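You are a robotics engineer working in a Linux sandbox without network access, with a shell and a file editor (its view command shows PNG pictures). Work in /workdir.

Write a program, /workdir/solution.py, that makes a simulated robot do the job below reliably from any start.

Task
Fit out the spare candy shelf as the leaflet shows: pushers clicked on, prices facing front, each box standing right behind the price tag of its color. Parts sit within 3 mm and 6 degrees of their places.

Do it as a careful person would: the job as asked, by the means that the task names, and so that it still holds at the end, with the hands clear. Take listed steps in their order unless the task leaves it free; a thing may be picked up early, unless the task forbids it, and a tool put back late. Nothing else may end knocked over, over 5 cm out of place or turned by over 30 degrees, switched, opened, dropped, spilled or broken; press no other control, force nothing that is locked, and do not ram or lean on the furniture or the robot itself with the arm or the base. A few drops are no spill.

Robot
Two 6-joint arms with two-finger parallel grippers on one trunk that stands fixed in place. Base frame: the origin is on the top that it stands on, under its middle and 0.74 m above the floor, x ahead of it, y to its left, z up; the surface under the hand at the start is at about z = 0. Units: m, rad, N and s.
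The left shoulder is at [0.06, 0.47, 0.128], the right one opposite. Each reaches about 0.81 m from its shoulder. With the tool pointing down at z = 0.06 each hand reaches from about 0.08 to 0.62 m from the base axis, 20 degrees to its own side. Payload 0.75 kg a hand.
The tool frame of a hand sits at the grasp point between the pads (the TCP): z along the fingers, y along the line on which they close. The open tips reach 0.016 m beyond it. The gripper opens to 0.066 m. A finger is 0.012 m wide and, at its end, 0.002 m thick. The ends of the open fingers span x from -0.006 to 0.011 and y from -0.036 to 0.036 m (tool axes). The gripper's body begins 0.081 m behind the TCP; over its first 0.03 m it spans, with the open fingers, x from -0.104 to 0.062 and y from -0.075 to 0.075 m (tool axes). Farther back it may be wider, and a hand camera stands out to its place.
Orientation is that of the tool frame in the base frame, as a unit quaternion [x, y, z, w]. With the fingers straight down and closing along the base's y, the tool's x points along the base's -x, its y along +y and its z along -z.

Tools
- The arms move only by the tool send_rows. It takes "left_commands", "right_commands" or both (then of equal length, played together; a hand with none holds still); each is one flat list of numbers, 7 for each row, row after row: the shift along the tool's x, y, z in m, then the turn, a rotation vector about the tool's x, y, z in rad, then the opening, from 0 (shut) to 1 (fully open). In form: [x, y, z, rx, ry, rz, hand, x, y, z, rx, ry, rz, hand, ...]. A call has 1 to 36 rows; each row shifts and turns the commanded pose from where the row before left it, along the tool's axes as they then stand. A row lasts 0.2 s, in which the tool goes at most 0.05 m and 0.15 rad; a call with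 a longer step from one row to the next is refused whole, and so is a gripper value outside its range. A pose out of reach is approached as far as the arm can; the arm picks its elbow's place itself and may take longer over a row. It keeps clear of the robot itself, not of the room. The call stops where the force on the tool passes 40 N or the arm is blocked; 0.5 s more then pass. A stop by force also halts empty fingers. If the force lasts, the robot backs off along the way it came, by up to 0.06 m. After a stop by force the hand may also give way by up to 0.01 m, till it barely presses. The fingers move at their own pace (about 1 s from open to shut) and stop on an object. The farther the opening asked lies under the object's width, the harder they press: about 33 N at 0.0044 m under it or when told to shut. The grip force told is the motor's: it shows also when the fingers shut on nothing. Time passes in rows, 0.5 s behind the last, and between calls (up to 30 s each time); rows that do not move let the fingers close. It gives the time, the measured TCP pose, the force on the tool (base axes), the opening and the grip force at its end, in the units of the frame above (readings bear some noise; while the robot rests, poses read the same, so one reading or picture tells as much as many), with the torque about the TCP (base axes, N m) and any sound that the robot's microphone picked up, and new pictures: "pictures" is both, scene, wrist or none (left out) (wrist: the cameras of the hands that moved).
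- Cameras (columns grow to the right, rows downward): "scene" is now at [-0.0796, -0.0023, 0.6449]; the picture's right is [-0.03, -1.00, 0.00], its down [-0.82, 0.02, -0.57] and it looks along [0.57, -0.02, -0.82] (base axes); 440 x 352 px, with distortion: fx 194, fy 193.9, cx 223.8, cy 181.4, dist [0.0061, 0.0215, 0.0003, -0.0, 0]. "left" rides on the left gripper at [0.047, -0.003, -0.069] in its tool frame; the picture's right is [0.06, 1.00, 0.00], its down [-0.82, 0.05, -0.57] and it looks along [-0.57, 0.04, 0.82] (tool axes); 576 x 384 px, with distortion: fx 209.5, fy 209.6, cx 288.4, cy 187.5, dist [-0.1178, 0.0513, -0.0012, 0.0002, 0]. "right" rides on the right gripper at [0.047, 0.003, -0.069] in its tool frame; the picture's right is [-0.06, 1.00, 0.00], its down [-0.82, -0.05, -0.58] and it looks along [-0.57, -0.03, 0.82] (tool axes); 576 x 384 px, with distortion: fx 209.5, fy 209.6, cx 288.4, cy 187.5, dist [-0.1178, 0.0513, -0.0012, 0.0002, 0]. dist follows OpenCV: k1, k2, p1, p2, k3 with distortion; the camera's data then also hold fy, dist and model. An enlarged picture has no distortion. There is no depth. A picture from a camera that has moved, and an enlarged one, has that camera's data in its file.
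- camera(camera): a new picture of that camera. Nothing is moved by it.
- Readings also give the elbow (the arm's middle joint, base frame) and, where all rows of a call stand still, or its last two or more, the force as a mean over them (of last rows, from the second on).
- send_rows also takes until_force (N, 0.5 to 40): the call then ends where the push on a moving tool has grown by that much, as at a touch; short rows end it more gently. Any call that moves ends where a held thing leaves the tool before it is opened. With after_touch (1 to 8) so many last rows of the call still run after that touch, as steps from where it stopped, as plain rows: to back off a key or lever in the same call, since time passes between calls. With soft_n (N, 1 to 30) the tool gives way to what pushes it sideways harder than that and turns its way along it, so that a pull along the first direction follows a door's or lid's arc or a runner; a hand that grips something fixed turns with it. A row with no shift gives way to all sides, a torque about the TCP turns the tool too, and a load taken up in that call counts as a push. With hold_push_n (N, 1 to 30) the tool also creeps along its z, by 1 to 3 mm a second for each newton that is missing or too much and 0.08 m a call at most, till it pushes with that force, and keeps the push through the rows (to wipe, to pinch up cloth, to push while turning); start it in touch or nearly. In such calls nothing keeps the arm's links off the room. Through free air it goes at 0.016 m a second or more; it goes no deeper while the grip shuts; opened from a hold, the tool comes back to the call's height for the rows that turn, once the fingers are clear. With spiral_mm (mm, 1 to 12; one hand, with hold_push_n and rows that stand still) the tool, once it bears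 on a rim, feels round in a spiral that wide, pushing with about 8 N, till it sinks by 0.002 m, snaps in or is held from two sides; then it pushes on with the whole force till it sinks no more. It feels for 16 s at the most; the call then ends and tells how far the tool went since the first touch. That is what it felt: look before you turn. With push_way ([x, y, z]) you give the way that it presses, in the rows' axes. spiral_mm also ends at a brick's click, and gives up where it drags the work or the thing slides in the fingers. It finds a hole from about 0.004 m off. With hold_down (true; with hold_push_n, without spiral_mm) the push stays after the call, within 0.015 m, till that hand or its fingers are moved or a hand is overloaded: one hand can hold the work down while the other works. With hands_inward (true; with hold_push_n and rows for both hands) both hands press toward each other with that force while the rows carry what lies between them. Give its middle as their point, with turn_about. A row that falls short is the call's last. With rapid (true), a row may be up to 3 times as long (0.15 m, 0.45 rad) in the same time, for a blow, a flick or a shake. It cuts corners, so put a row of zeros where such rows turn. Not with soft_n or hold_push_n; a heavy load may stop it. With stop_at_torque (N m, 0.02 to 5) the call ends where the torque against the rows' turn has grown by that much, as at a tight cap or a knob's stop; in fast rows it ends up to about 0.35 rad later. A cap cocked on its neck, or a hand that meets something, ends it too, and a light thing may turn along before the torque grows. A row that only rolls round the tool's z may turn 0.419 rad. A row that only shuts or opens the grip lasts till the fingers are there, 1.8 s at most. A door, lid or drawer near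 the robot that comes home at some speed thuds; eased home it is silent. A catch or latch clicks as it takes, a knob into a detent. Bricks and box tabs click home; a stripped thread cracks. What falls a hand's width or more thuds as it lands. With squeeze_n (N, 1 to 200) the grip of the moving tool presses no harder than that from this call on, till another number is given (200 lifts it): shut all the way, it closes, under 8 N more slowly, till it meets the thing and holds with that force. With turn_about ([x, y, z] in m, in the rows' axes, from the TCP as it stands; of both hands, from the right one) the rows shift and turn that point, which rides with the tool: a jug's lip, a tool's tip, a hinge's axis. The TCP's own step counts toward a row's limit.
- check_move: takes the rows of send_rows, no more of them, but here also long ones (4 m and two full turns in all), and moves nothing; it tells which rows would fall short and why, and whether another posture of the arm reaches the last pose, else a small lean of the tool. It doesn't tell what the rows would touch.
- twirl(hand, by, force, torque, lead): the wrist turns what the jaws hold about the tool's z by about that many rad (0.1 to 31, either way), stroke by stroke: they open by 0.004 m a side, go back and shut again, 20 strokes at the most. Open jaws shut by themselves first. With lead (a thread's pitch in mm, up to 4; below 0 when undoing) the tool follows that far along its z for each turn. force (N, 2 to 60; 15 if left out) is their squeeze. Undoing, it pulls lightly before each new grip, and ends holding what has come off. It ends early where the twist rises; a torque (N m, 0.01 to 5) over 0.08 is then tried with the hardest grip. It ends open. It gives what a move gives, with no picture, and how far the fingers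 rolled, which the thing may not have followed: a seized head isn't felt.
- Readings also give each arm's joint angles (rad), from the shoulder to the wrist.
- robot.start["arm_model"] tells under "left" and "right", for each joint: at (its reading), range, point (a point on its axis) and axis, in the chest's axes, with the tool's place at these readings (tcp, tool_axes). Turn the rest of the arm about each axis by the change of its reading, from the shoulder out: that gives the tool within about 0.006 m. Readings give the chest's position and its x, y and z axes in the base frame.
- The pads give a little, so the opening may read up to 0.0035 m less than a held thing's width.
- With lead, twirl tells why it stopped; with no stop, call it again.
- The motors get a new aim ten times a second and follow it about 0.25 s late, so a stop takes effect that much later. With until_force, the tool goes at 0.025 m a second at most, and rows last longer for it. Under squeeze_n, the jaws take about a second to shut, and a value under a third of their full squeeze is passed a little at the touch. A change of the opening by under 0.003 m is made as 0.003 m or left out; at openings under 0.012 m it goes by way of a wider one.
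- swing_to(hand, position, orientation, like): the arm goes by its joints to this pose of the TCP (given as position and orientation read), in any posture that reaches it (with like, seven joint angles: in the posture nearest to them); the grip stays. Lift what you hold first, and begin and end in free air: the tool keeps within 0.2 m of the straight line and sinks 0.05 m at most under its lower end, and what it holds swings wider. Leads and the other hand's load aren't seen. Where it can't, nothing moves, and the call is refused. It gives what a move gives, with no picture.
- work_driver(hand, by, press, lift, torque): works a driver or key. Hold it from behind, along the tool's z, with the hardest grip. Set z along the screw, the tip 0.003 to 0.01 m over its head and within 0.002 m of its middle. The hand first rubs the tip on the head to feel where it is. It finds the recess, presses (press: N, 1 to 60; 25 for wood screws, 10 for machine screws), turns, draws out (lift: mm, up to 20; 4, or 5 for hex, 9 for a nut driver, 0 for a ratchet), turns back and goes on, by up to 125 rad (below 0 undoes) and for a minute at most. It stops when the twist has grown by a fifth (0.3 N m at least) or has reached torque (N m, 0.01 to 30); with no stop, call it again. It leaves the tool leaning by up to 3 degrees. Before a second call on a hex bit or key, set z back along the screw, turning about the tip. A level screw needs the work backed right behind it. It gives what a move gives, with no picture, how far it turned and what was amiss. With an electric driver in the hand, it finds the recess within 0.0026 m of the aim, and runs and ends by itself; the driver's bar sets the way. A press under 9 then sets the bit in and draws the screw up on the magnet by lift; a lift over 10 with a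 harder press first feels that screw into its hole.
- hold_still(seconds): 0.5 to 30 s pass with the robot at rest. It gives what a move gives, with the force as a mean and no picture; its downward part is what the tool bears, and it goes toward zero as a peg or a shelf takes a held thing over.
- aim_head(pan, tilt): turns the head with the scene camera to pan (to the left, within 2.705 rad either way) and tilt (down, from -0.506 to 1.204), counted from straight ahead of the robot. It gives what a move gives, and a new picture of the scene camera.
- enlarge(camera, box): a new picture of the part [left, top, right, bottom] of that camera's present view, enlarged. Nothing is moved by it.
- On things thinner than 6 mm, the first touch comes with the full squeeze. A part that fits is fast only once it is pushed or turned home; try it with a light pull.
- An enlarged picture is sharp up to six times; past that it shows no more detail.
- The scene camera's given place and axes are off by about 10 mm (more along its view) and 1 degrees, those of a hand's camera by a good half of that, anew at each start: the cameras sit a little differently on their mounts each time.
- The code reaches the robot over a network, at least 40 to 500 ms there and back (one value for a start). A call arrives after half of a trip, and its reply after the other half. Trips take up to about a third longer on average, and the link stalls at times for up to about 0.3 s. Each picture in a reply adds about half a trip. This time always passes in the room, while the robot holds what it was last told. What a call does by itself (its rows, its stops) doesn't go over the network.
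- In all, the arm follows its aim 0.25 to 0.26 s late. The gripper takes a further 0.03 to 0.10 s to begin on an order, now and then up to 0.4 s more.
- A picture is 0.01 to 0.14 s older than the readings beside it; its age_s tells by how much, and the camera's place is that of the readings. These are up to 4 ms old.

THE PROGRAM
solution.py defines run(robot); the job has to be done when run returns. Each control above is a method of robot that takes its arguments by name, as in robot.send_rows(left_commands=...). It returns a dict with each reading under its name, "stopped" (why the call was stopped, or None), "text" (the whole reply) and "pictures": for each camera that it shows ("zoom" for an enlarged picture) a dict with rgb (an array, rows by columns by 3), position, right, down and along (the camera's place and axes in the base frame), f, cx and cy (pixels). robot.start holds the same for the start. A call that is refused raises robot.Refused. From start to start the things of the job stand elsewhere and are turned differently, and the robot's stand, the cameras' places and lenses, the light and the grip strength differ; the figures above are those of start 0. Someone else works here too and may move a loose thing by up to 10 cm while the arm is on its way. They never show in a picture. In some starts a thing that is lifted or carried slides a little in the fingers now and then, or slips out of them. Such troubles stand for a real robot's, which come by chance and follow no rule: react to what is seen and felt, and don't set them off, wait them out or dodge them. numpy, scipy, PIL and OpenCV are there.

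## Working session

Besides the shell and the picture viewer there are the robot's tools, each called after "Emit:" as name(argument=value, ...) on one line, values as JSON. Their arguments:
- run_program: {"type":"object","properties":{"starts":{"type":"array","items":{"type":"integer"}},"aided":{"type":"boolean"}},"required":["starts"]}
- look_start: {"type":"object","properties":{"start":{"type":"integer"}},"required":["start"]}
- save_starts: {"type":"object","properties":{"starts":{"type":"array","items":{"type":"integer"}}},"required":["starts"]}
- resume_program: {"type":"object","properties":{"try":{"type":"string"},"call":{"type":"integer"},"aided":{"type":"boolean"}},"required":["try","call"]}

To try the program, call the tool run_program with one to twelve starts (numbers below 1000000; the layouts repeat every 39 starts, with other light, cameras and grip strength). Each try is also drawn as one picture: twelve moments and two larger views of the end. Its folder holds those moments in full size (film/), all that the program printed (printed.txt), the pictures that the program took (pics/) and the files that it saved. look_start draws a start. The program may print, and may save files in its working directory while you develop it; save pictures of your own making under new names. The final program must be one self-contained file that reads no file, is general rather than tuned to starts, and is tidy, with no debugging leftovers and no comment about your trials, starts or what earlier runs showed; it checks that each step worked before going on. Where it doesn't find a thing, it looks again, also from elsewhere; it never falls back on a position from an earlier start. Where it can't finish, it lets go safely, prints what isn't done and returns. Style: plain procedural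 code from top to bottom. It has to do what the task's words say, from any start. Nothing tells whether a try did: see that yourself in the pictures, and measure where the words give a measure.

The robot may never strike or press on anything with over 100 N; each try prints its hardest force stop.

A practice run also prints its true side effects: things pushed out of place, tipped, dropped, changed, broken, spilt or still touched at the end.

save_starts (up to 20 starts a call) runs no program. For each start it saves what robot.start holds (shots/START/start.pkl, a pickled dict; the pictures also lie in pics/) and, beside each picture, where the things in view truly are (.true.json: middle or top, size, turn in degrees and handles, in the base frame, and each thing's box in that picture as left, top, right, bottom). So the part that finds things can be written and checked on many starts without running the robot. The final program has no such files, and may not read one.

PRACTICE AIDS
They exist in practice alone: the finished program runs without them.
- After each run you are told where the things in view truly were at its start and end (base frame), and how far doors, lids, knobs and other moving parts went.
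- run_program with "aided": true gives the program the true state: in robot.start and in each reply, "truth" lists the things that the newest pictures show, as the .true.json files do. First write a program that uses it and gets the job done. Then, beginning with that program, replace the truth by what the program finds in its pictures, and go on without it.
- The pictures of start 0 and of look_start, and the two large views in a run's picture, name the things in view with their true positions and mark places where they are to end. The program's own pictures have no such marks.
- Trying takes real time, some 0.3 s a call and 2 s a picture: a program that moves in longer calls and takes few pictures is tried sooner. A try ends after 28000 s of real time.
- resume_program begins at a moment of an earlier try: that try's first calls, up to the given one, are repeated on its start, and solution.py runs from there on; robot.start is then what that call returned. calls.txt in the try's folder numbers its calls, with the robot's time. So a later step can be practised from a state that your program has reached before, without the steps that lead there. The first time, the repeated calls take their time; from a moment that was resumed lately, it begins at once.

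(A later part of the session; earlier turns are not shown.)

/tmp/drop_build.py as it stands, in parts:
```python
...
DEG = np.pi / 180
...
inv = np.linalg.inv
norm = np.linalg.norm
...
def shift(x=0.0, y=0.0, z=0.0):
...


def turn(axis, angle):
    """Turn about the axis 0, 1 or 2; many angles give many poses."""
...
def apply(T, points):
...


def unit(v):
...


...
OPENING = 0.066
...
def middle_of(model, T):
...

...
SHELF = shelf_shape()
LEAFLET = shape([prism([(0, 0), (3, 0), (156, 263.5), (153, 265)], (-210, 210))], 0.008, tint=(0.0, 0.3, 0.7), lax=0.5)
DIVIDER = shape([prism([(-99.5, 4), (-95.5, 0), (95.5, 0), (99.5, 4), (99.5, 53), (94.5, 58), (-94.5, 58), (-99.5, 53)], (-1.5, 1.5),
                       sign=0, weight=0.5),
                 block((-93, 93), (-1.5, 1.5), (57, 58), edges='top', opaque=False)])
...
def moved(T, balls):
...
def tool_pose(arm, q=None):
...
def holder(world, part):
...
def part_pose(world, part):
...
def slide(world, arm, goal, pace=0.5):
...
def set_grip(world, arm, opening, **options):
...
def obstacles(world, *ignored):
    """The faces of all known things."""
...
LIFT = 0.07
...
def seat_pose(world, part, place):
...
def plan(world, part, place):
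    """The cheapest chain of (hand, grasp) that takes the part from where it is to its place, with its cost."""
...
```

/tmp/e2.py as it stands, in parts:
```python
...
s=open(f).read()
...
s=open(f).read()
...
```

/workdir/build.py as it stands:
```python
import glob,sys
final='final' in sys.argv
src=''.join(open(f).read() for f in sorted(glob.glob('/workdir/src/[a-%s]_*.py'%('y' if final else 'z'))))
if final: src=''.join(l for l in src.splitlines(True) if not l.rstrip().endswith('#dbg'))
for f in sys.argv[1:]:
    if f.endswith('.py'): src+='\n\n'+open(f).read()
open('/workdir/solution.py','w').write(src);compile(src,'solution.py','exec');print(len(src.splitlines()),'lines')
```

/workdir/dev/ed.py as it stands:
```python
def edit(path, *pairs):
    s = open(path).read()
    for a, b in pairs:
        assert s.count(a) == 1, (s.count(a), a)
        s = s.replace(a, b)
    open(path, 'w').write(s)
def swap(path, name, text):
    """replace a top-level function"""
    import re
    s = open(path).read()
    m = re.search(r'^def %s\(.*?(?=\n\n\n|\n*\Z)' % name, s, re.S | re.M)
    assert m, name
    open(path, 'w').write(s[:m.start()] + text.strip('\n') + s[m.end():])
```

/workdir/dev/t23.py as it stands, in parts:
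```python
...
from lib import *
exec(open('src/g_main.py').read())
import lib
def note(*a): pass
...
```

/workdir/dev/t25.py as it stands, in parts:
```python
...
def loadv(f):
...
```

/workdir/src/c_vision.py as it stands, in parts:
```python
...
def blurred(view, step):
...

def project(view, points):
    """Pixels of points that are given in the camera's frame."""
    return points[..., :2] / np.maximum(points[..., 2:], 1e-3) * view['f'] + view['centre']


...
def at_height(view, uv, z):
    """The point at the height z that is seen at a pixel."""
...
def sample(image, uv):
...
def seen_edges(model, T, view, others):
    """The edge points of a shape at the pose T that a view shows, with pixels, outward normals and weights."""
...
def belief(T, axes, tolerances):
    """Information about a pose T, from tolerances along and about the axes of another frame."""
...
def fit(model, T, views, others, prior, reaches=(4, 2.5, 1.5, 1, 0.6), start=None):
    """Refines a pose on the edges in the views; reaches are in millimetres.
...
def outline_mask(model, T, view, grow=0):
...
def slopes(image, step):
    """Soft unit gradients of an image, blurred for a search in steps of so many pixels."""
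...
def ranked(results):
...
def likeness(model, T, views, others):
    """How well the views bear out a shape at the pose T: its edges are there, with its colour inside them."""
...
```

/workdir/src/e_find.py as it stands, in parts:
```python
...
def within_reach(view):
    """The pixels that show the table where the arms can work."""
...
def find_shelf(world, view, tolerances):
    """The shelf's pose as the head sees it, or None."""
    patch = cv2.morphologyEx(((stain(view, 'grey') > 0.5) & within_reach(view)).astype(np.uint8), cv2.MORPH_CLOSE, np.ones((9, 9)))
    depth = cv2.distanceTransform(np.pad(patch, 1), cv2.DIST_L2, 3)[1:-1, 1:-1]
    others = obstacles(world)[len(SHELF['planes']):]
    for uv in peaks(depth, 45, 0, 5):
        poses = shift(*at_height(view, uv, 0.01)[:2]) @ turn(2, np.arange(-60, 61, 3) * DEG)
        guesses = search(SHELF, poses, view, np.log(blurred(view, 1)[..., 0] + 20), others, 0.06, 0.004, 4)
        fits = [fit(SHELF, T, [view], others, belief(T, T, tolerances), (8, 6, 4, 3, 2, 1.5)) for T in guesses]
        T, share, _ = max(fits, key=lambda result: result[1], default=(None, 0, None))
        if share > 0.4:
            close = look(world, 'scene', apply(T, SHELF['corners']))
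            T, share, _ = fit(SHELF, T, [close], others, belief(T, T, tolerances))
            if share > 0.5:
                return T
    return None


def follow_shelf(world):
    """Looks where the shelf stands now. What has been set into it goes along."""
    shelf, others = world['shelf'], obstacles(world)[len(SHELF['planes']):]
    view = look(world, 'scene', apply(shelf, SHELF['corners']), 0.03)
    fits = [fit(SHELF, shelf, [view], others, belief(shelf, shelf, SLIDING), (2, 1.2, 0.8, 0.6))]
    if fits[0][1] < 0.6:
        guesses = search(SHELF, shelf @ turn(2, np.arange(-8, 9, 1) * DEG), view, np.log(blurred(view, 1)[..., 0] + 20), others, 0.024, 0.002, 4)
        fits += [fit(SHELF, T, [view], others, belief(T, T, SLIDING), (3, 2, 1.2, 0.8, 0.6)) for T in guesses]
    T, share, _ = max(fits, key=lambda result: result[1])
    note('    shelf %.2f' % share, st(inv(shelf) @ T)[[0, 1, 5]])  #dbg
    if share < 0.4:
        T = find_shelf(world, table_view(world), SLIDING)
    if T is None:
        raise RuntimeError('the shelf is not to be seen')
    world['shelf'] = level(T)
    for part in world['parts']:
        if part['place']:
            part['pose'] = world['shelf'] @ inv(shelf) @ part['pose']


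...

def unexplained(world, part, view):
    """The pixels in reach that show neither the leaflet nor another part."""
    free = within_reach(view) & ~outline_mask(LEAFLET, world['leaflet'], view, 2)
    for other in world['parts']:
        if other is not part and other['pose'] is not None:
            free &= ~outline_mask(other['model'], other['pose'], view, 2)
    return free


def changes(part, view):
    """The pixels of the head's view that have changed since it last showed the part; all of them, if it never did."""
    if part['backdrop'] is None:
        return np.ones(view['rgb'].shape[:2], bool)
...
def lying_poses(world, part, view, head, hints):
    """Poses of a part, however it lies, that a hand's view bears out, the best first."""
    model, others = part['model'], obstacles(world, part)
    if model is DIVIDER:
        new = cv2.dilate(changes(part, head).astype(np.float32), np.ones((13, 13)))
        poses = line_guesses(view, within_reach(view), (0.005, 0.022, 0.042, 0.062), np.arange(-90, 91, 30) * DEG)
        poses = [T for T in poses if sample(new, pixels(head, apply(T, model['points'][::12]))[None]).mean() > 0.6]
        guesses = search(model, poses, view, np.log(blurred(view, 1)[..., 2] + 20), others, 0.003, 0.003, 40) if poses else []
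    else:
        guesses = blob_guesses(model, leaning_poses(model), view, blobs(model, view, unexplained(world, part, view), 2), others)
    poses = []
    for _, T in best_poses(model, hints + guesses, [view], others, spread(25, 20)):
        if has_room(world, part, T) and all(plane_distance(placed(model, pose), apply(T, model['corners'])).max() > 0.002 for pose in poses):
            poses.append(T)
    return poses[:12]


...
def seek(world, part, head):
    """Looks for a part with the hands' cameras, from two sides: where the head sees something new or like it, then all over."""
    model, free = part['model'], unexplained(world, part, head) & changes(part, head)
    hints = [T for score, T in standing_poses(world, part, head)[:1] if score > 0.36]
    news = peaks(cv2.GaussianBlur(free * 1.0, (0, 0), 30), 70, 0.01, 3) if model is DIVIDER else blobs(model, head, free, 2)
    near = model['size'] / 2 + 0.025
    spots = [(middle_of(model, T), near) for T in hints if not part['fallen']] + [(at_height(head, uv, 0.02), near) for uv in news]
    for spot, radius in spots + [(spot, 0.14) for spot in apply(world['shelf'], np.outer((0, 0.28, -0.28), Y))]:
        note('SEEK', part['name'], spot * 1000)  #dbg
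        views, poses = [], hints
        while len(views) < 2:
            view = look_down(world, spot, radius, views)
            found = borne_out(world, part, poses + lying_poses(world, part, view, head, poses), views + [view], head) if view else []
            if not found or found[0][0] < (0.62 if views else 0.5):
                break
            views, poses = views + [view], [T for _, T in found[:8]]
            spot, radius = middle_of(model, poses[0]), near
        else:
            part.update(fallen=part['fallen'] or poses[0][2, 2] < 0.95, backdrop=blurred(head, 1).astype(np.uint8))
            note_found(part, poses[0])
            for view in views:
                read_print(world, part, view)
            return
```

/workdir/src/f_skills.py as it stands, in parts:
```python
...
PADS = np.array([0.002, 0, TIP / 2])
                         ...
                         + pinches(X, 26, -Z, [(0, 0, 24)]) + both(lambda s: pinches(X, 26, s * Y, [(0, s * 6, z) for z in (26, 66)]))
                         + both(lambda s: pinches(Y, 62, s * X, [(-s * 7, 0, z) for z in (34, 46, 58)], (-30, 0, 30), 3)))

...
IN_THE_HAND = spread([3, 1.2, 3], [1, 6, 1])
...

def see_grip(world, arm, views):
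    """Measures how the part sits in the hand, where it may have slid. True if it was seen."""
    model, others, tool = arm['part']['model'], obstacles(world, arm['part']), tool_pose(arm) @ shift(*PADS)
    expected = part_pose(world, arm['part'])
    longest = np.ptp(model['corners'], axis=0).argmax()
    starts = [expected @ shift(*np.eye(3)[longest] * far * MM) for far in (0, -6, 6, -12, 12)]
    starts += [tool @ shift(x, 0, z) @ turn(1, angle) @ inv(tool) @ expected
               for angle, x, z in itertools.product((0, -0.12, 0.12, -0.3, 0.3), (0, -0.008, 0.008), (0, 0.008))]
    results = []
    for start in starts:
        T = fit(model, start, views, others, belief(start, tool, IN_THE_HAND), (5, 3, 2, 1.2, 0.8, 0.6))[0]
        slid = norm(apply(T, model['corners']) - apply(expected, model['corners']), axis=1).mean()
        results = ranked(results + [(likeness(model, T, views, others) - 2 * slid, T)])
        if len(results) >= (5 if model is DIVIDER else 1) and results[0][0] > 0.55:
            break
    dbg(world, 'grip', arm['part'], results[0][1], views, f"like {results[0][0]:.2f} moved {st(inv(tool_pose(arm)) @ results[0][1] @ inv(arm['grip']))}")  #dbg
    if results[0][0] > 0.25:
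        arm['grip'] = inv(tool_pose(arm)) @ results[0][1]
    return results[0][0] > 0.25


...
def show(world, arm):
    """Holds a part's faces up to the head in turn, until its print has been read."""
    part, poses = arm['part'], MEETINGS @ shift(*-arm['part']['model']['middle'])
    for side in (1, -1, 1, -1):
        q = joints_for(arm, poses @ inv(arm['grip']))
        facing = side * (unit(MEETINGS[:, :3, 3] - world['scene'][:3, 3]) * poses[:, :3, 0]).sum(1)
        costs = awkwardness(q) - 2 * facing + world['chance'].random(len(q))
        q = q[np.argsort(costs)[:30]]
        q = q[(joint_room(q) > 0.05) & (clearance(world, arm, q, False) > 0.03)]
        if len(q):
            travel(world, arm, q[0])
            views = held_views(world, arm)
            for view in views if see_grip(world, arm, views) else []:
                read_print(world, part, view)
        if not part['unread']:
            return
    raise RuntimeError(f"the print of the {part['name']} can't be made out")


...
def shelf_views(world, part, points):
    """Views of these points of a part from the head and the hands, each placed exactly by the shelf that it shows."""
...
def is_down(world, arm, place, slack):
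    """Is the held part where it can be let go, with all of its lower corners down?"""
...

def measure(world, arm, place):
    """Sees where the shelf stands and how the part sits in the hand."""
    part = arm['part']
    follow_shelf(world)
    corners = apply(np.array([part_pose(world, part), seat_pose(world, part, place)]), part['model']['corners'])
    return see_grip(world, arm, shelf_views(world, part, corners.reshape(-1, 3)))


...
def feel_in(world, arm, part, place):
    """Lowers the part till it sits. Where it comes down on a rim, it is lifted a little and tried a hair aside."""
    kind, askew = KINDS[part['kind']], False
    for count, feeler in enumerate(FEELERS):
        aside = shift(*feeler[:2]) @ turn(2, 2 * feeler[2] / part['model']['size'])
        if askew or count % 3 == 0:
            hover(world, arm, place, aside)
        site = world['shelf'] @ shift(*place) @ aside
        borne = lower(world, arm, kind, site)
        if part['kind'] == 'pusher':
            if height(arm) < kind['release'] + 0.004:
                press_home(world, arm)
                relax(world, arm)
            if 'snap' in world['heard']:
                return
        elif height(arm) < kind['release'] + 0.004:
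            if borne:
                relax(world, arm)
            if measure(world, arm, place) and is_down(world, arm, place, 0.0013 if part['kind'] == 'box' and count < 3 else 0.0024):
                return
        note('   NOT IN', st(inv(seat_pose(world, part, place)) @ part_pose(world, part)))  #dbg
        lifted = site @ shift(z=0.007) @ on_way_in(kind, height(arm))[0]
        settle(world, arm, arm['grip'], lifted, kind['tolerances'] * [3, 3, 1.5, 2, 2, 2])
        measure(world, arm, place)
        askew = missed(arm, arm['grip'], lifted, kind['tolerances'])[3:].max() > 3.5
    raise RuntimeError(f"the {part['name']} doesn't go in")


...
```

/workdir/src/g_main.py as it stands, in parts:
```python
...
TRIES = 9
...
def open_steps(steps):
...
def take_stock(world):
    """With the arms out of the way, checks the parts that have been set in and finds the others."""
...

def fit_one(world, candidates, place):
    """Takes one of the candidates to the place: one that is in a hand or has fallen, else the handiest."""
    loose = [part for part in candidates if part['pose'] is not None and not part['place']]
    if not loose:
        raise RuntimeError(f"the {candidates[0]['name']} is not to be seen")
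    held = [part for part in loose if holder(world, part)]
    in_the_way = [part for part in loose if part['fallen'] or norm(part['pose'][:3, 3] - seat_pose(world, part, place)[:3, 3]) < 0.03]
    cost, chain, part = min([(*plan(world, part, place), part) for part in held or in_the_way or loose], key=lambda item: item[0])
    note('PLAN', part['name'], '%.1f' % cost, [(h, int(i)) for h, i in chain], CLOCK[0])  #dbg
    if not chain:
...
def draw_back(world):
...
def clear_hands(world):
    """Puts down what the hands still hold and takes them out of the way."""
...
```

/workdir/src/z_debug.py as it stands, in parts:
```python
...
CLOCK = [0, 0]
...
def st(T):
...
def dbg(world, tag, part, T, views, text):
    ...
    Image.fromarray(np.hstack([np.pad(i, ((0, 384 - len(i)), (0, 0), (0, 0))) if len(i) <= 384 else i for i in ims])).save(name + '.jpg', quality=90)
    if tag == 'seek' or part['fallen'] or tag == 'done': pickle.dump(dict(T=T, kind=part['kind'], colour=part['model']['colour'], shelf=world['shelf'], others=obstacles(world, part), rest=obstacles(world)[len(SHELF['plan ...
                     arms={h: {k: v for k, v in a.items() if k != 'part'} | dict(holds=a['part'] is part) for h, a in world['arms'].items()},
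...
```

View /workdir/m1.png

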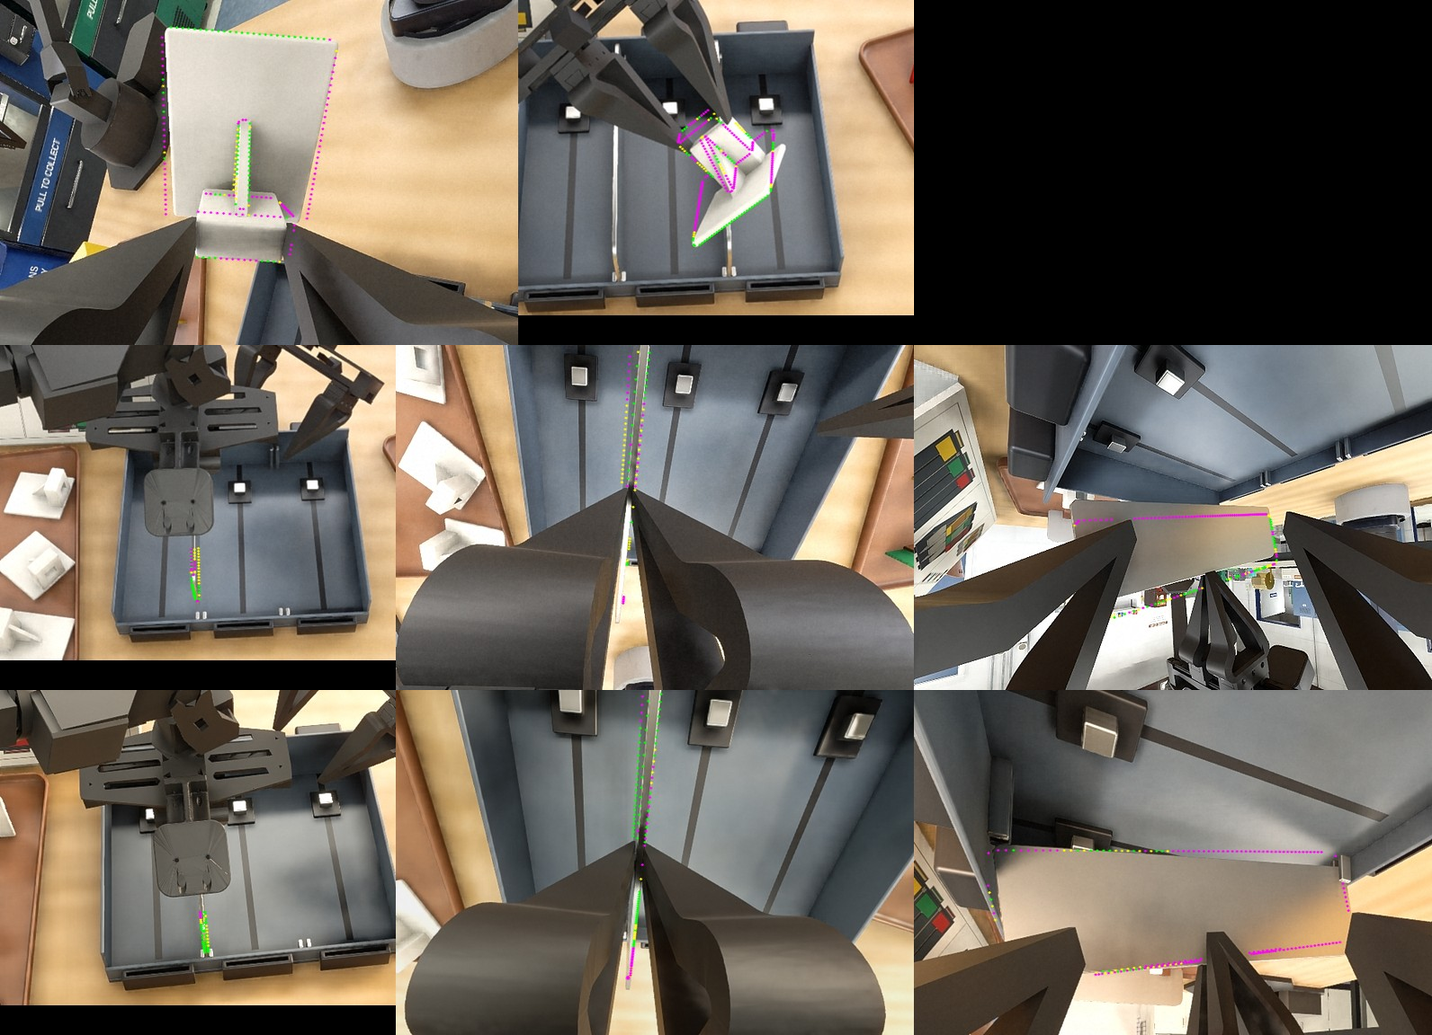

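```bash
cd /workdir && ls runs/*/*_grip.pkl | cut -d/ -f2 | sort | uniq -c | tr '\n' ' '; python3 - <<'E'
exec(open('dev/ed.py').read())
swap('src/c_vision.py','search','''
def slide_scores(model, poses, view, image, others, slides, step):
    """How well the shape's outline suits an image that is bright on it, for each of the poses and each slide from there."""
    gradient = slopes(image, step * view['f'] / norm(middle_of(model, poses[0]) - view['T'][:3, 3]))
    moves = (slides @ view['T'][:3, :3]).T.astype(np.float32)
    scores = np.zeros((len(poses), len(slides)))
    for T, score in zip(poses, scores):
        edges = seen_edges(model, T, view, others)
        i = np.flatnonzero(~edges['inner'])
        i = i[::len(i) // 90 + 1]
        if len(i) > 8:
            x, y, z = apply(inv(view['T']) @ T, edges['points'][i]).T.astype(np.float32)[:, None] + moves[..., None]
            uv = np.dstack([part / z * float(view['f']) + float(centre) for part, centre in zip((x, y), view['centre'])])
            drop = -np.einsum('ijk,jk->ij', sample(gradient, uv), edges['normal'][i])
            drop = np.where(edges['sign'][i], np.maximum(drop * edges['sign'][i], 0), drop)
            score[:] = (drop ** 2 @ edges['weight'][i]) / (edges['weight'][i].sum() + 10)
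    return scores


def slide_grid(axes, span, step):
    line = np.arange(-span, span + 1e-6, step)
    return np.array(list(itertools.product(line, line))) @ axes


def search(model, poses, view, image, others, span, step, count):
    """The best places of a shape that is slid over the table from each of the poses."""
    slides = slide_grid([X, Y], span, step)
    scores = slide_scores(model, poses, view, image, others, slides, step)
    return [shift(*slides[scores[i].argmax()]) @ poses[i] for i in np.argsort(-scores.max(1))[:count] if scores[i].any()]
''')
swap('src/f_skills.py','see_grip','''
def slid_poses(model, expected, pads, views, others):
    """The poses into which a part may have slid and swung between the pads that suit the views best."""
    poses = pads @ turn(1, np.arange(-0.6, 0.6, 0.005 / model['size'])) @ inv(pads) @ expected
    slides = slide_grid(pads[:3, [0, 2]].T, 0.024, 0.002)
    scores = sum(slide_scores(model, poses, view, np.log(view['rgb'] + 20) @ model['tint'], others, slides, 0.002) for view in views)
    guesses = []
    for _ in range(14):
        i, j = np.unravel_index(scores.argmax(), scores.shape)
        scores[max(i - 1, 0):i + 2, norm(slides - slides[j], axis=1) < 0.005] = 0
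        guesses.append(shift(*slides[j]) @ poses[i])
    return guesses


def see_grip(world, arm, views):
    """Measures how the part sits in the hand, where it may have slid."""
    model, others, pads = arm['part']['model'], obstacles(world, arm['part']), tool_pose(arm) @ shift(*PADS)
    expected, results = part_pose(world, arm['part']), []
    for widely in (False, True):
        for start in slid_poses(model, expected, pads, views, others) if widely else [expected]:
            T = fit(model, start, views, others, belief(start, pads, IN_THE_HAND), (5, 3, 2, 1.2, 0.8, 0.6))[0]
            slid = norm(apply(T, model['corners']) - apply(expected, model['corners']), axis=1).mean()
            results.append((likeness(model, T, views, others) - 2 * slid, T))
        score, T = ranked(results)[0]
        if score > 0.55 and model is not DIVIDER:
            break
    dbg(world, 'grip', arm['part'], T, views, f"like {score:.2f} moved {st(inv(tool_pose(arm)) @ T @ inv(arm['grip']))}")  #dbg
    if score < 0.3:
        raise RuntimeError(f"the {arm['part']['name']} can't be made out in the hand")
    arm['grip'] = inv(tool_pose(arm)) @ T
''')
edit('src/f_skills.py',
("""            for view in views if see_grip(world, arm, views) else []:
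""","""            see_grip(world, arm, views)
            for view in views:
"""),
("    return see_grip(world, arm, shelf_views(","    see_grip(world, arm, shelf_views("),
("""            if measure(world, arm, place) and is_down(""","""            measure(world, arm, place)
            if is_down("""))
edit('src/z_debug.py',("if tag == 'seek' or part['fallen'] or tag == 'done':","if tag == 'seek' or part['fallen'] or (tag == 'grip' and (part['kind'] == 'divider' or CLOCK[1] % 5 == 0)):"))
E
cat > dev/t42.py <<'E'
from t25 import *
import lib,collections
rng=np.random.default_rng(0);R=collections.defaultdict(list)
def grip(d,expected):
    a=[a for a in d['arms'].values() if a['holds']][0];model,views,others=d['model'],d['views'],d['others'];pads=tool_pose(a)@shift(*PADS);results=[]
    for widely in (False, True):
        for start in slid_poses(model, expected, pads, views, others) if widely else [expected]:
            T = fit(model, start, views, others, belief(start, pads, IN_THE_HAND), (5, 3, 2, 1.2, 0.8, 0.6))[0]
            slid = norm(apply(T, model['corners']) - apply(expected, model['corners']), axis=1).mean()
            results.append((likeness(model, T, views, others) - 2 * slid, T))
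        score, T = ranked(results)[0]
        if score > 0.55 and model is not DIVIDER: break
    return score,T
fs=sorted(glob.glob('runs/%s*/*_grip.pkl'%sys.argv[1]));rng.shuffle(fs)
for f in fs:
    d=loadv(f)
    if len(R[d['kind']])>=int(sys.argv[2]):continue
    a=[a for a in d['arms'].values() if a['holds']][0];pads=tool_pose(a)@shift(*PADS)
    s0=likeness(d['model'],d['T'],d['views'],d['others'])
    for amp in (0.3,1):
        e=pads@shift(*rng.uniform(-1,1,3)*[0.014*amp,0.0005,0.014*amp])@turn(1,rng.uniform(-.4,.4)*amp)@inv(pads)@d['T']
        t0=time.time();s,T=grip(d,e)
        err=norm(apply(T,d['model']['corners'])-apply(d['T'],d['model']['corners']),axis=1).max()*1000
        R[d['kind']].append((err,time.time()-t0))
        if err>1.2:print(f[5:],d['kind'],len(d['views']),amp,'true %.2f got %.2f (%.2f) err %.1f'%(s0,s,likeness(d['model'],T,d['views'],d['others']),err),flush=True)
for k,v in R.items():v=np.array(v);print(k,len(v),(v[:,0]<1.2).mean(),v[:,1].mean())
E
python3 dev/t42.py 01 40
```

```text
     14 017_start10      30 017_start15      26 017_start16      38 017_start18      26 017_start19      34 017_start20      21 017_start22      16 017_start23      15 017_start26      19 017_start27      16 017_start3      32 018_start18      13 018_start2      20 018_start20      21 018_start21      20 018_start22      19 018_start29      19 018_start3      22 018_start30      23 018_start33      19 018_start36      20 018_start37      20 018_start38       3 019_start10      11 019_start15      20 019_start16      12 019_start19       8 019_start2      10 019_start23       7 019_start26      13 019_start37 018_start21/0176_grip.pkl divider 3 1 true 0.60 got 0.33 (0.33) err 23.7
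018_start2/0218_grip.pkl divider 3 1 true 0.67 got 0.45 (0.46) err 11.0
018_start37/0075_grip.pkl divider 3 1 true 0.54 got 0.36 (0.37) err 26.9
017_start20/0889_grip.pkl box 3 0.3 true 0.72 got 0.65 (0.66) err 1.3
017_start19/0086_grip.pkl divider 3 0.3 true 0.67 got 0.50 (0.52) err 8.7
018_start30/0111_grip.pkl divider 3 0.3 true 0.39 got 0.55 (0.56) err 10.6
018_start30/0111_grip.pkl divider 3 1 true 0.39 got 0.53 (0.56) err 10.6
017_start15/0159_grip.pkl divider 3 1 true 0.63 got 0.43 (0.49) err 31.9
018_start36/0087_grip.pkl divider 3 0.3 true 0.52 got 0.41 (0.42) err 8.0
018_start36/0087_grip.pkl divider 3 1 true 0.52 got 0.36 (0.41) err 19.7
018_start3/0113_grip.pkl divider 3 0.3 true 0.49 got 0.49 (0.51) err 2.3
018_start3/0113_grip.pkl divider 3 1 true 0.49 got 0.44 (0.49) err 4.2
019_start16/1189_grip.pkl box 3 0.3 true 0.50 got 0.56 (0.56) err 1.5
019_start16/1189_grip.pkl box 3 1 true 0.50 got 0.54 (0.56) err 1.5
018_start36/0614_grip.pkl box 3 1 true 0.72 got 0.71 (0.73) err 1.3
019_start15/0979_grip.pkl box 2 0.3 true 0.74 got 0.79 (0.80) err 1.4
019_start15/0979_grip.pkl box 2 1 true 0.74 got 0.77 (0.80) err 1.4
018_start18/0566_grip.pkl tag 3 1 true 0.65 got 0.57 (0.58) err 4.0
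017_start16/0678_grip.pkl box 3 0.3 true 0.50 got 0.49 (0.50) err 3.1
divider 40 0.725 0.8034744918346405
pusher 40 1.0 0.4089029490947723
tag 40 0.975 0.1629875898361206
box 40 0.825 0.37898412346839905
```

```bash
cd /workdir && cat > dev/t43.py <<'E'
from t25 import *
rng=np.random.default_rng(0)
def guesses(model, expected, pads, views, others, mode,n):
    poses = pads @ turn(1, np.arange(-0.6, 0.6, 0.005 / model['size'])) @ inv(pads) @ expected
    slides = slide_grid(pads[:3, [0, 2]].T, 0.024, 0.002)
    tints={'lum':[(.33,.33,.33)],'2':[(.33,.33,.33),(1.5,0,-1.5)],'3':[(1,1,1),(3,0,-3)],'r':[(2,0,0)],'r2':[(4,0,-2)]}[mode[:-1]]
    w=lambda v: abs(unit(v['T'][:3,3]-pads[:3,3])@pads[:3,1]) if mode[-1]=='w' else 1
    scores = sum(w(view)*slide_scores(model, poses, view, np.log(view['rgb'] + 20) @ np.float32(t), others, slides, 0.002) for view in views for t in tints)
    g = []
    for _ in range(n):
        i, j = np.unravel_index(scores.argmax(), scores.shape)
        scores[max(i - 1, 0):i + 2, norm(slides - slides[j], axis=1) < 0.005] = 0
        g.append(shift(*slides[j]) @ poses[i])
    return g
modes=['lum.','lumw','2w','3w','rw','r2w'];R={m:[] for m in modes};n=0
fs=sorted(glob.glob('runs/01*/*_grip.pkl'));rng.shuffle(fs)
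for f in fs:
    d=loadv(f)
    if d['kind']!='divider' or likeness(d['model'],d['T'],d['views'],d['others'])<0.5:continue
    n+=1
    if n>50:break
    a=[a for a in d['arms'].values() if a['holds']][0];pads=tool_pose(a)@shift(*PADS)
    e=pads@shift(*rng.uniform(-1,1,3)*[0.01,0.0005,0.01])@turn(1,rng.uniform(-.3,.3))@inv(pads)@d['T']
    for m in modes:
        err=[norm(apply(T,DIVIDER['corners'])-apply(d['T'],DIVIDER['corners']),axis=1).max() for T in guesses(DIVIDER,e,pads,d['views'],d['others'],m,40)]
        R[m].append(next((i for i,x in enumerate(err) if x<0.0045),99))
for m in modes:print(m,sorted(R[m])[20:])
E
python3 dev/t43.py
```

```text
lum. [0, 1, 1, 1, 1, 1, 1, 1, 2, 2, 3, 4, 5, 5, 6, 8, 10, 12, 13, 16, 18, 18, 21, 23, 23, 27, 31, 33, 99, 99]
lumw [0, 0, 0, 0, 0, 0, 0, 0, 0, 0, 0, 0, 0, 0, 0, 0, 0, 0, 0, 0, 0, 0, 0, 0, 0, 1, 2, 2, 2, 6]
2w [0, 0, 0, 0, 0, 0, 0, 0, 0, 0, 0, 0, 0, 0, 0, 0, 0, 0, 0, 0, 0, 0, 0, 0, 0, 0, 0, 0, 1, 4]
3w [0, 0, 0, 0, 0, 0, 0, 0, 0, 0, 0, 0, 0, 0, 0, 0, 0, 0, 0, 0, 0, 0, 0, 0, 0, 0, 0, 0, 0, 34]
rw [0, 0, 0, 0, 0, 0, 0, 0, 0, 0, 0, 0, 0, 0, 0, 0, 0, 0, 0, 0, 0, 0, 0, 0, 0, 0, 1, 1, 1, 99]
r2w [0, 0, 0, 0, 0, 0, 0, 0, 0, 0, 0, 0, 0, 0, 0, 0, 0, 0, 0, 0, 1, 1, 1, 1, 2, 3, 3, 8, 14, 30]
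```

```bash
cd /workdir && python3 - <<'E'
exec(open('dev/ed.py').read())
edit('src/f_skills.py',
("""    scores = sum(slide_scores(model, poses, view, np.log(view['rgb'] + 20) @ model['tint'], others, slides, 0.002) for view in views)
""","""    scores = sum(slide_scores(model, poses, view, np.log(view['rgb'] + 20) @ model['tint'], others, slides, 0.002)
                 * abs(unit(view['T'][:3, 3] - pads[:3, 3]) @ pads[:3, 1]) for view in views)
"""),
('''between the pads that suit the views best."""''','''between the pads that best suit the views from the side."""'''),
("[(-s * 7, 0, z) for z in (34, 46, 58)], (-30, 0, 30), 3)","[(0, 0, z) for z in (26, 36, 46, 56, 66)], range(-30, 31, 15), 3)"))
edit('src/e_find.py',
("""        guesses = search(SHELF, shelf @ turn(2, np.arange(-8, 9, 1) * DEG), view, np.log(blurred(view, 1)[..., 0] + 20), others, 0.024, 0.002, 4)
""","""        guesses = search(SHELF, shelf @ turn(2, np.arange(-12, 13) * DEG), view, brightness(view, 0), others, 0.04, 0.002, 4)
"""),
("view, np.log(blurred(view, 1)[..., 0] + 20), others, 0.06, 0.004, 4)","view, brightness(view, 0), others, 0.06, 0.004, 4)"),
("""view, np.log(blurred(view, 1)[..., 0] + 20), others,
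                     0.06 if wide else 0.03, 0.004, 3)""","view, brightness(view, 0), others, 0.06 if wide else 0.03, 0.004, 3)"),
("view, np.log(blurred(view, 1)[..., 2] + 20), others, 0.003","view, brightness(view, 2), others, 0.003"),
("""    spots = [(middle_of(model, T), near) for T in hints if not part['fallen']] + [(at_height(head, uv, 0.02), near) for uv in news]
    for spot, radius in spots + [(spot, 0.14)""","""    spots = [middle_of(model, T) for T in hints if not part['fallen']] + [at_height(head, uv, 0.02) for uv in news] + world['doubted'][-1:]
    for spot, radius in [(spot, near) for spot in spots] + [(spot, 0.14)"""))
swap('src/e_find.py','unexplained','''
def unexplained(world, part, view):
    """The pixels in reach that show neither the leaflet, nor another part, nor the robot."""
    known = outline_mask(LEAFLET, world['leaflet'], view, 2).astype(np.uint8)
    for other in world['parts']:
        if other is not part and other['pose'] is not None:
            known |= outline_mask(other['model'], other['pose'], view, 2)
    for ball in moved(inv(view['T']), view['balls']):
        if ball[2] > 0.2:
            cv2.circle(known, project(view, ball[:3]).astype(int).tolist(), int((ball[3] + 0.015) * view['f'] / ball[2]), 1, -1)
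    return within_reach(view) & (known == 0)
''')
edit('src/c_vision.py',("""def project(view, points):""","""def brightness(view, channel):
    return np.log(blurred(view, 1)[..., channel] + 20)


def project(view, points):"""))
swap('src/g_main.py','work','''
def next_step(world, steps, tries):
    """Of the open steps of the kind that is due: one for a part that is in a hand, else the one tried least."""
    due = [step for step in open_steps(steps) if step[0][0]['kind'] == open_steps(steps)[0][0][0]['kind']]
    return min(due, key=lambda step: (not any(holder(world, part) for part in step[0]), tries[step[1]]))


def work(world, steps):
    """Does the steps that are still open, over and over, till none is left or one has been tried too often."""
    tries = {place: 0 for _, place in steps}
    while max(tries.values()) < TRIES:
        place = steps[-1][1]
        try:
            draw_back(world)
            if not any(arm['part'] for arm in world['arms'].values()):
                take_stock(world)
            if not open_steps(steps):
                return
            candidates, place = next_step(world, steps, tries)
            fit_one(world, candidates, place)
        except world['troubles'] as trouble:
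            print('Trying again:', trouble)
            note('TROUBLE', trouble, CLOCK, '' if isinstance(trouble, RuntimeError) else __import__('traceback').format_exc())  #dbg
        tries[place] += 1
''')
E
python3 dev/t42.py 01 30 | tail -12; (timeout 500 python3 dev/t24.py 0 > /tmp/a.txt 2>&1 & timeout 500 python3 dev/t24.py 1 > /tmp/b.txt 2>&1; wait); cat /tmp/a.txt /tmp/b.txt
```

```text
018_start30/0111_grip.pkl divider 3 0.3 true 0.39 got 0.55 (0.56) err 10.6
018_start30/0111_grip.pkl divider 3 1 true 0.39 got 0.53 (0.56) err 10.6
018_start3/0113_grip.pkl divider 3 0.3 true 0.49 got 0.50 (0.52) err 1.9
018_start3/0113_grip.pkl divider 3 1 true 0.49 got 0.44 (0.49) err 4.2
019_start16/1189_grip.pkl box 3 0.3 true 0.50 got 0.56 (0.56) err 1.5
019_start16/1189_grip.pkl box 3 1 true 0.50 got 0.53 (0.56) err 1.5
018_start2/0237_grip.pkl divider 3 1 true 0.67 got 0.54 (0.58) err 1.6
018_start36/0614_grip.pkl box 3 1 true 0.72 got 0.71 (0.73) err 1.2
divider 30 0.8333333333333334 0.8227675676345825
pusher 30 1.0 0.4238665342330933
tag 30 1.0 0.17302862803141275
box 30 0.8666666666666667 0.3765626351038615
013_start0 0.70 0.62 0.76 0.70 0.59 0.65 0.76 0.80 0.74 0.66 0.83 14s
013_start5 0.77 0.72 0.79 0.69 0.65 0.63 0.73 0.80 0.69 0.62 0.76 13s
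014_start13 0.73 0.68 0.75 0.71 0.65 0.77 0.68 0.79 0.70 0.60 0.78 13s
014_start31 0.67 0.67 0.79 0.75 0.64 0.68 0.78 0.79 0.74 0.68 0.81 13s
014_start7 0.73 0.71 0.79 0.76 0.72 0.68 0.80 0.73 0.76 0.62 0.75 13s
015_start44 0.72 0.68 0.90 0.89 0.85 0.71 0.78 0.80 0.72 0.68 0.80 13s
015_start48 0.62 0.58 0.76 0.70 0.70 0.62 0.77 0.78 0.73 0.71 0.80 13s
015_start51 0.78 0.65 0.82 0.71 0.66 0.72 0.80 0.79 0.74 0.68 0.80 14s
015_start73 0.65 0.64 0.77 0.75 0.60 0.61 0.78 0.74 0.74 0.64 0.77 13s
016_start50 0.64 0.60 0.70 0.68 0.64 0.67 0.78 0.78 0.78 0.63 0.78 14s
019_start10 0.73 0.67 0.78 0.73 0.68 0.66 0.77 0.78 0.70 0.65 0.78 13s
019_start16 0.78 0.69 0.72 0.70 0.63 0.72 0.77 0.77 0.78 0.71 0.81 14s
019_start2 0.60 NONE 0.72 0.72 0.62 0.59 0.74 0.68 0.73 0.66 0.73 15s
019_start26 0.72 0.66 0.79 0.68 0.67 0.66 0.77 0.79 0.72 0.71 0.79 15s
013_start13 0.70 0.68 0.75 0.70 0.66 0.76 0.66 0.80 0.70 0.60 0.78 14s
014_start0 0.70 0.63 0.75 0.70 0.60 0.65 0.77 0.80 0.73 0.65 0.83 14s
014_start21 0.75 0.72 0.65 0.64 0.63 0.64 0.74 0.76 0.64 NONE 0.75 16s
014_start5 0.77 0.72 0.79 0.68 0.65 0.63 0.73 0.80 0.69 0.62 0.76 12s
015_start31 0.67 0.66 0.80 0.75 0.64 0.68 0.79 0.79 0.74 0.68 0.81 13s
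015_start45 0.64 0.59 0.78 0.67 0.65 0.67 0.78 0.76 0.69 0.67 0.75 14s
015_start50 0.64 0.60 0.70 0.69 0.64 0.67 0.78 0.78 0.78 0.64 0.78 14s
015_start60 0.72 0.68 0.65 0.61 0.58 0.61 0.76 0.70 0.73 0.55 0.72 14s
015_start71 0.75 0.69 0.77 0.69 0.64 0.62 0.67 0.77 0.64 0.61 0.72 14s
016_start21 0.75 0.72 0.65 0.64 0.62 0.65 0.74 0.76 0.64 NONE 0.73 16s
016_start7 0.73 0.68 0.78 0.74 0.72 0.70 0.79 0.73 0.77 0.63 0.75 14s
019_start15 0.63 0.63 0.64 0.64 0.55 0.70 0.71 0.76 0.72 0.58 0.63 14s
019_start19 0.60 0.55 0.67 0.66 0.66 0.64 0.71 0.73 0.74 0.58 0.73 14s
019_start23 0.73 0.68 0.83 0.79 0.70 0.68 0.78 0.71 0.91 0.67 0.73 13s
019_start37 0.73 0.71 0.86 0.84 0.82 0.71 0.78 0.77 0.77 0.73 0.81 13s
```

```bash
cd /workdir && python3 - <<'E'
exec(open('dev/ed.py').read())
edit('src/g_main.py',
("""    in_the_way = [part for part in loose if part['fallen'] or norm(part['pose'][:3, 3] - seat_pose(world, part, place)[:3, 3]) < 0.03]
    cost, chain, part = min([(*plan(world, part, place), part) for part in held or in_the_way or loose], key=lambda item: item[0])
""","""    plans = [(*plan(world, part, place), part) for part in held or loose]
    cost, chain, part = min(plans, key=lambda item: item[0] - 100 * in_the_way(world, item[2]))
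"""),
("""def fit_one(world, candidates, place):
    \"\"\"Takes one of the candidates to the place: one that is in a hand or has fallen, else the handiest.\"\"\"""",
"""def in_the_way(world, part):
    return part['fallen'] or abs((inv(world['shelf']) @ part['pose'])[:2, 3]).max() < 0.125


def fit_one(world, candidates, place):
    \"\"\"Takes one of the candidates to the place: one that is in a hand or in the way, else the handiest.\"\"\""""))
E
cat > dev/drop2.py <<'E'
DROPPED = []
RNG = np.random.default_rng(1)
_rise, _list_steps, _run = rise, list_steps, run
def rise(world, arm, height):
    p = arm['part']
    if height == LIFT and p and not any(p is o for o in DROPPED) and p['kind'] in KINDS_DROPPED:
        DROPPED.append(p)
        if RNG.random() < KINDS_DROPPED[p['kind']]:
            h = RNG.uniform(0.04, 0.075)
            _rise(world, arm, h)
            slide(world, arm, shift(*RNG.uniform(-0.012, 0.012, 2)) @ tool_pose(arm) @ turn(0, RNG.uniform(-0.15, 0.15)))
            note('DROP', p['name'], 'B', st(part_pose(world, p)), CLOCK)
            set_grip(world, arm, min(arm['width'] + 0.012, OPENING))
            set_grip(world, arm, 0)
    _rise(world, arm, height)
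def list_steps(world, colours):
    return [s for s in _list_steps(world, colours) if s[0][0]['kind'] in KINDS_DROPPED]
def work(world, steps):
    tries = {place: 0 for _, place in steps}
    while True:
        place = steps[-1][1]; candidates = None
        todo = [s for s in steps if tries[s[1]] < 7]
        try:
            draw_back(world)
            if not any(arm['part'] for arm in world['arms'].values()):
                take_stock(world)
            if not open_steps(todo): return
            candidates, place = next_step(world, todo, tries)
            fit_one(world, candidates, place)
        except world['troubles'] as trouble:
            note('TROUBLE', trouble, CLOCK, '' if isinstance(trouble, RuntimeError) else __import__('traceback').format_exc())
        tries[place] += 1
        if tries[place] > 12: return
        if tries[place] == 7 and candidates and open_steps([(candidates, place)]):
            note('TROUBLE GIVEUP'); print('GIVEUP', candidates[0]['name'])
            clear_hands(world)
            world['parts'] = [p for p in world['parts'] if not (p['kind'] == candidates[0]['kind'] and p['name'] == candidates[0]['name'] and p['pose'] is None)]
def run(robot):
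    global RNG
    RNG = np.random.default_rng(int(abs(sum(robot.start['left_position']) + robot.start['right_position'][1]) * 1e4) + SEED)
    _run(robot)
SEED = 0
KINDS_DROPPED = dict(divider=0.5, tag=0.5, box=1)
E
python3 build.py dev/drop2.py
```

```text
1964 lines
```

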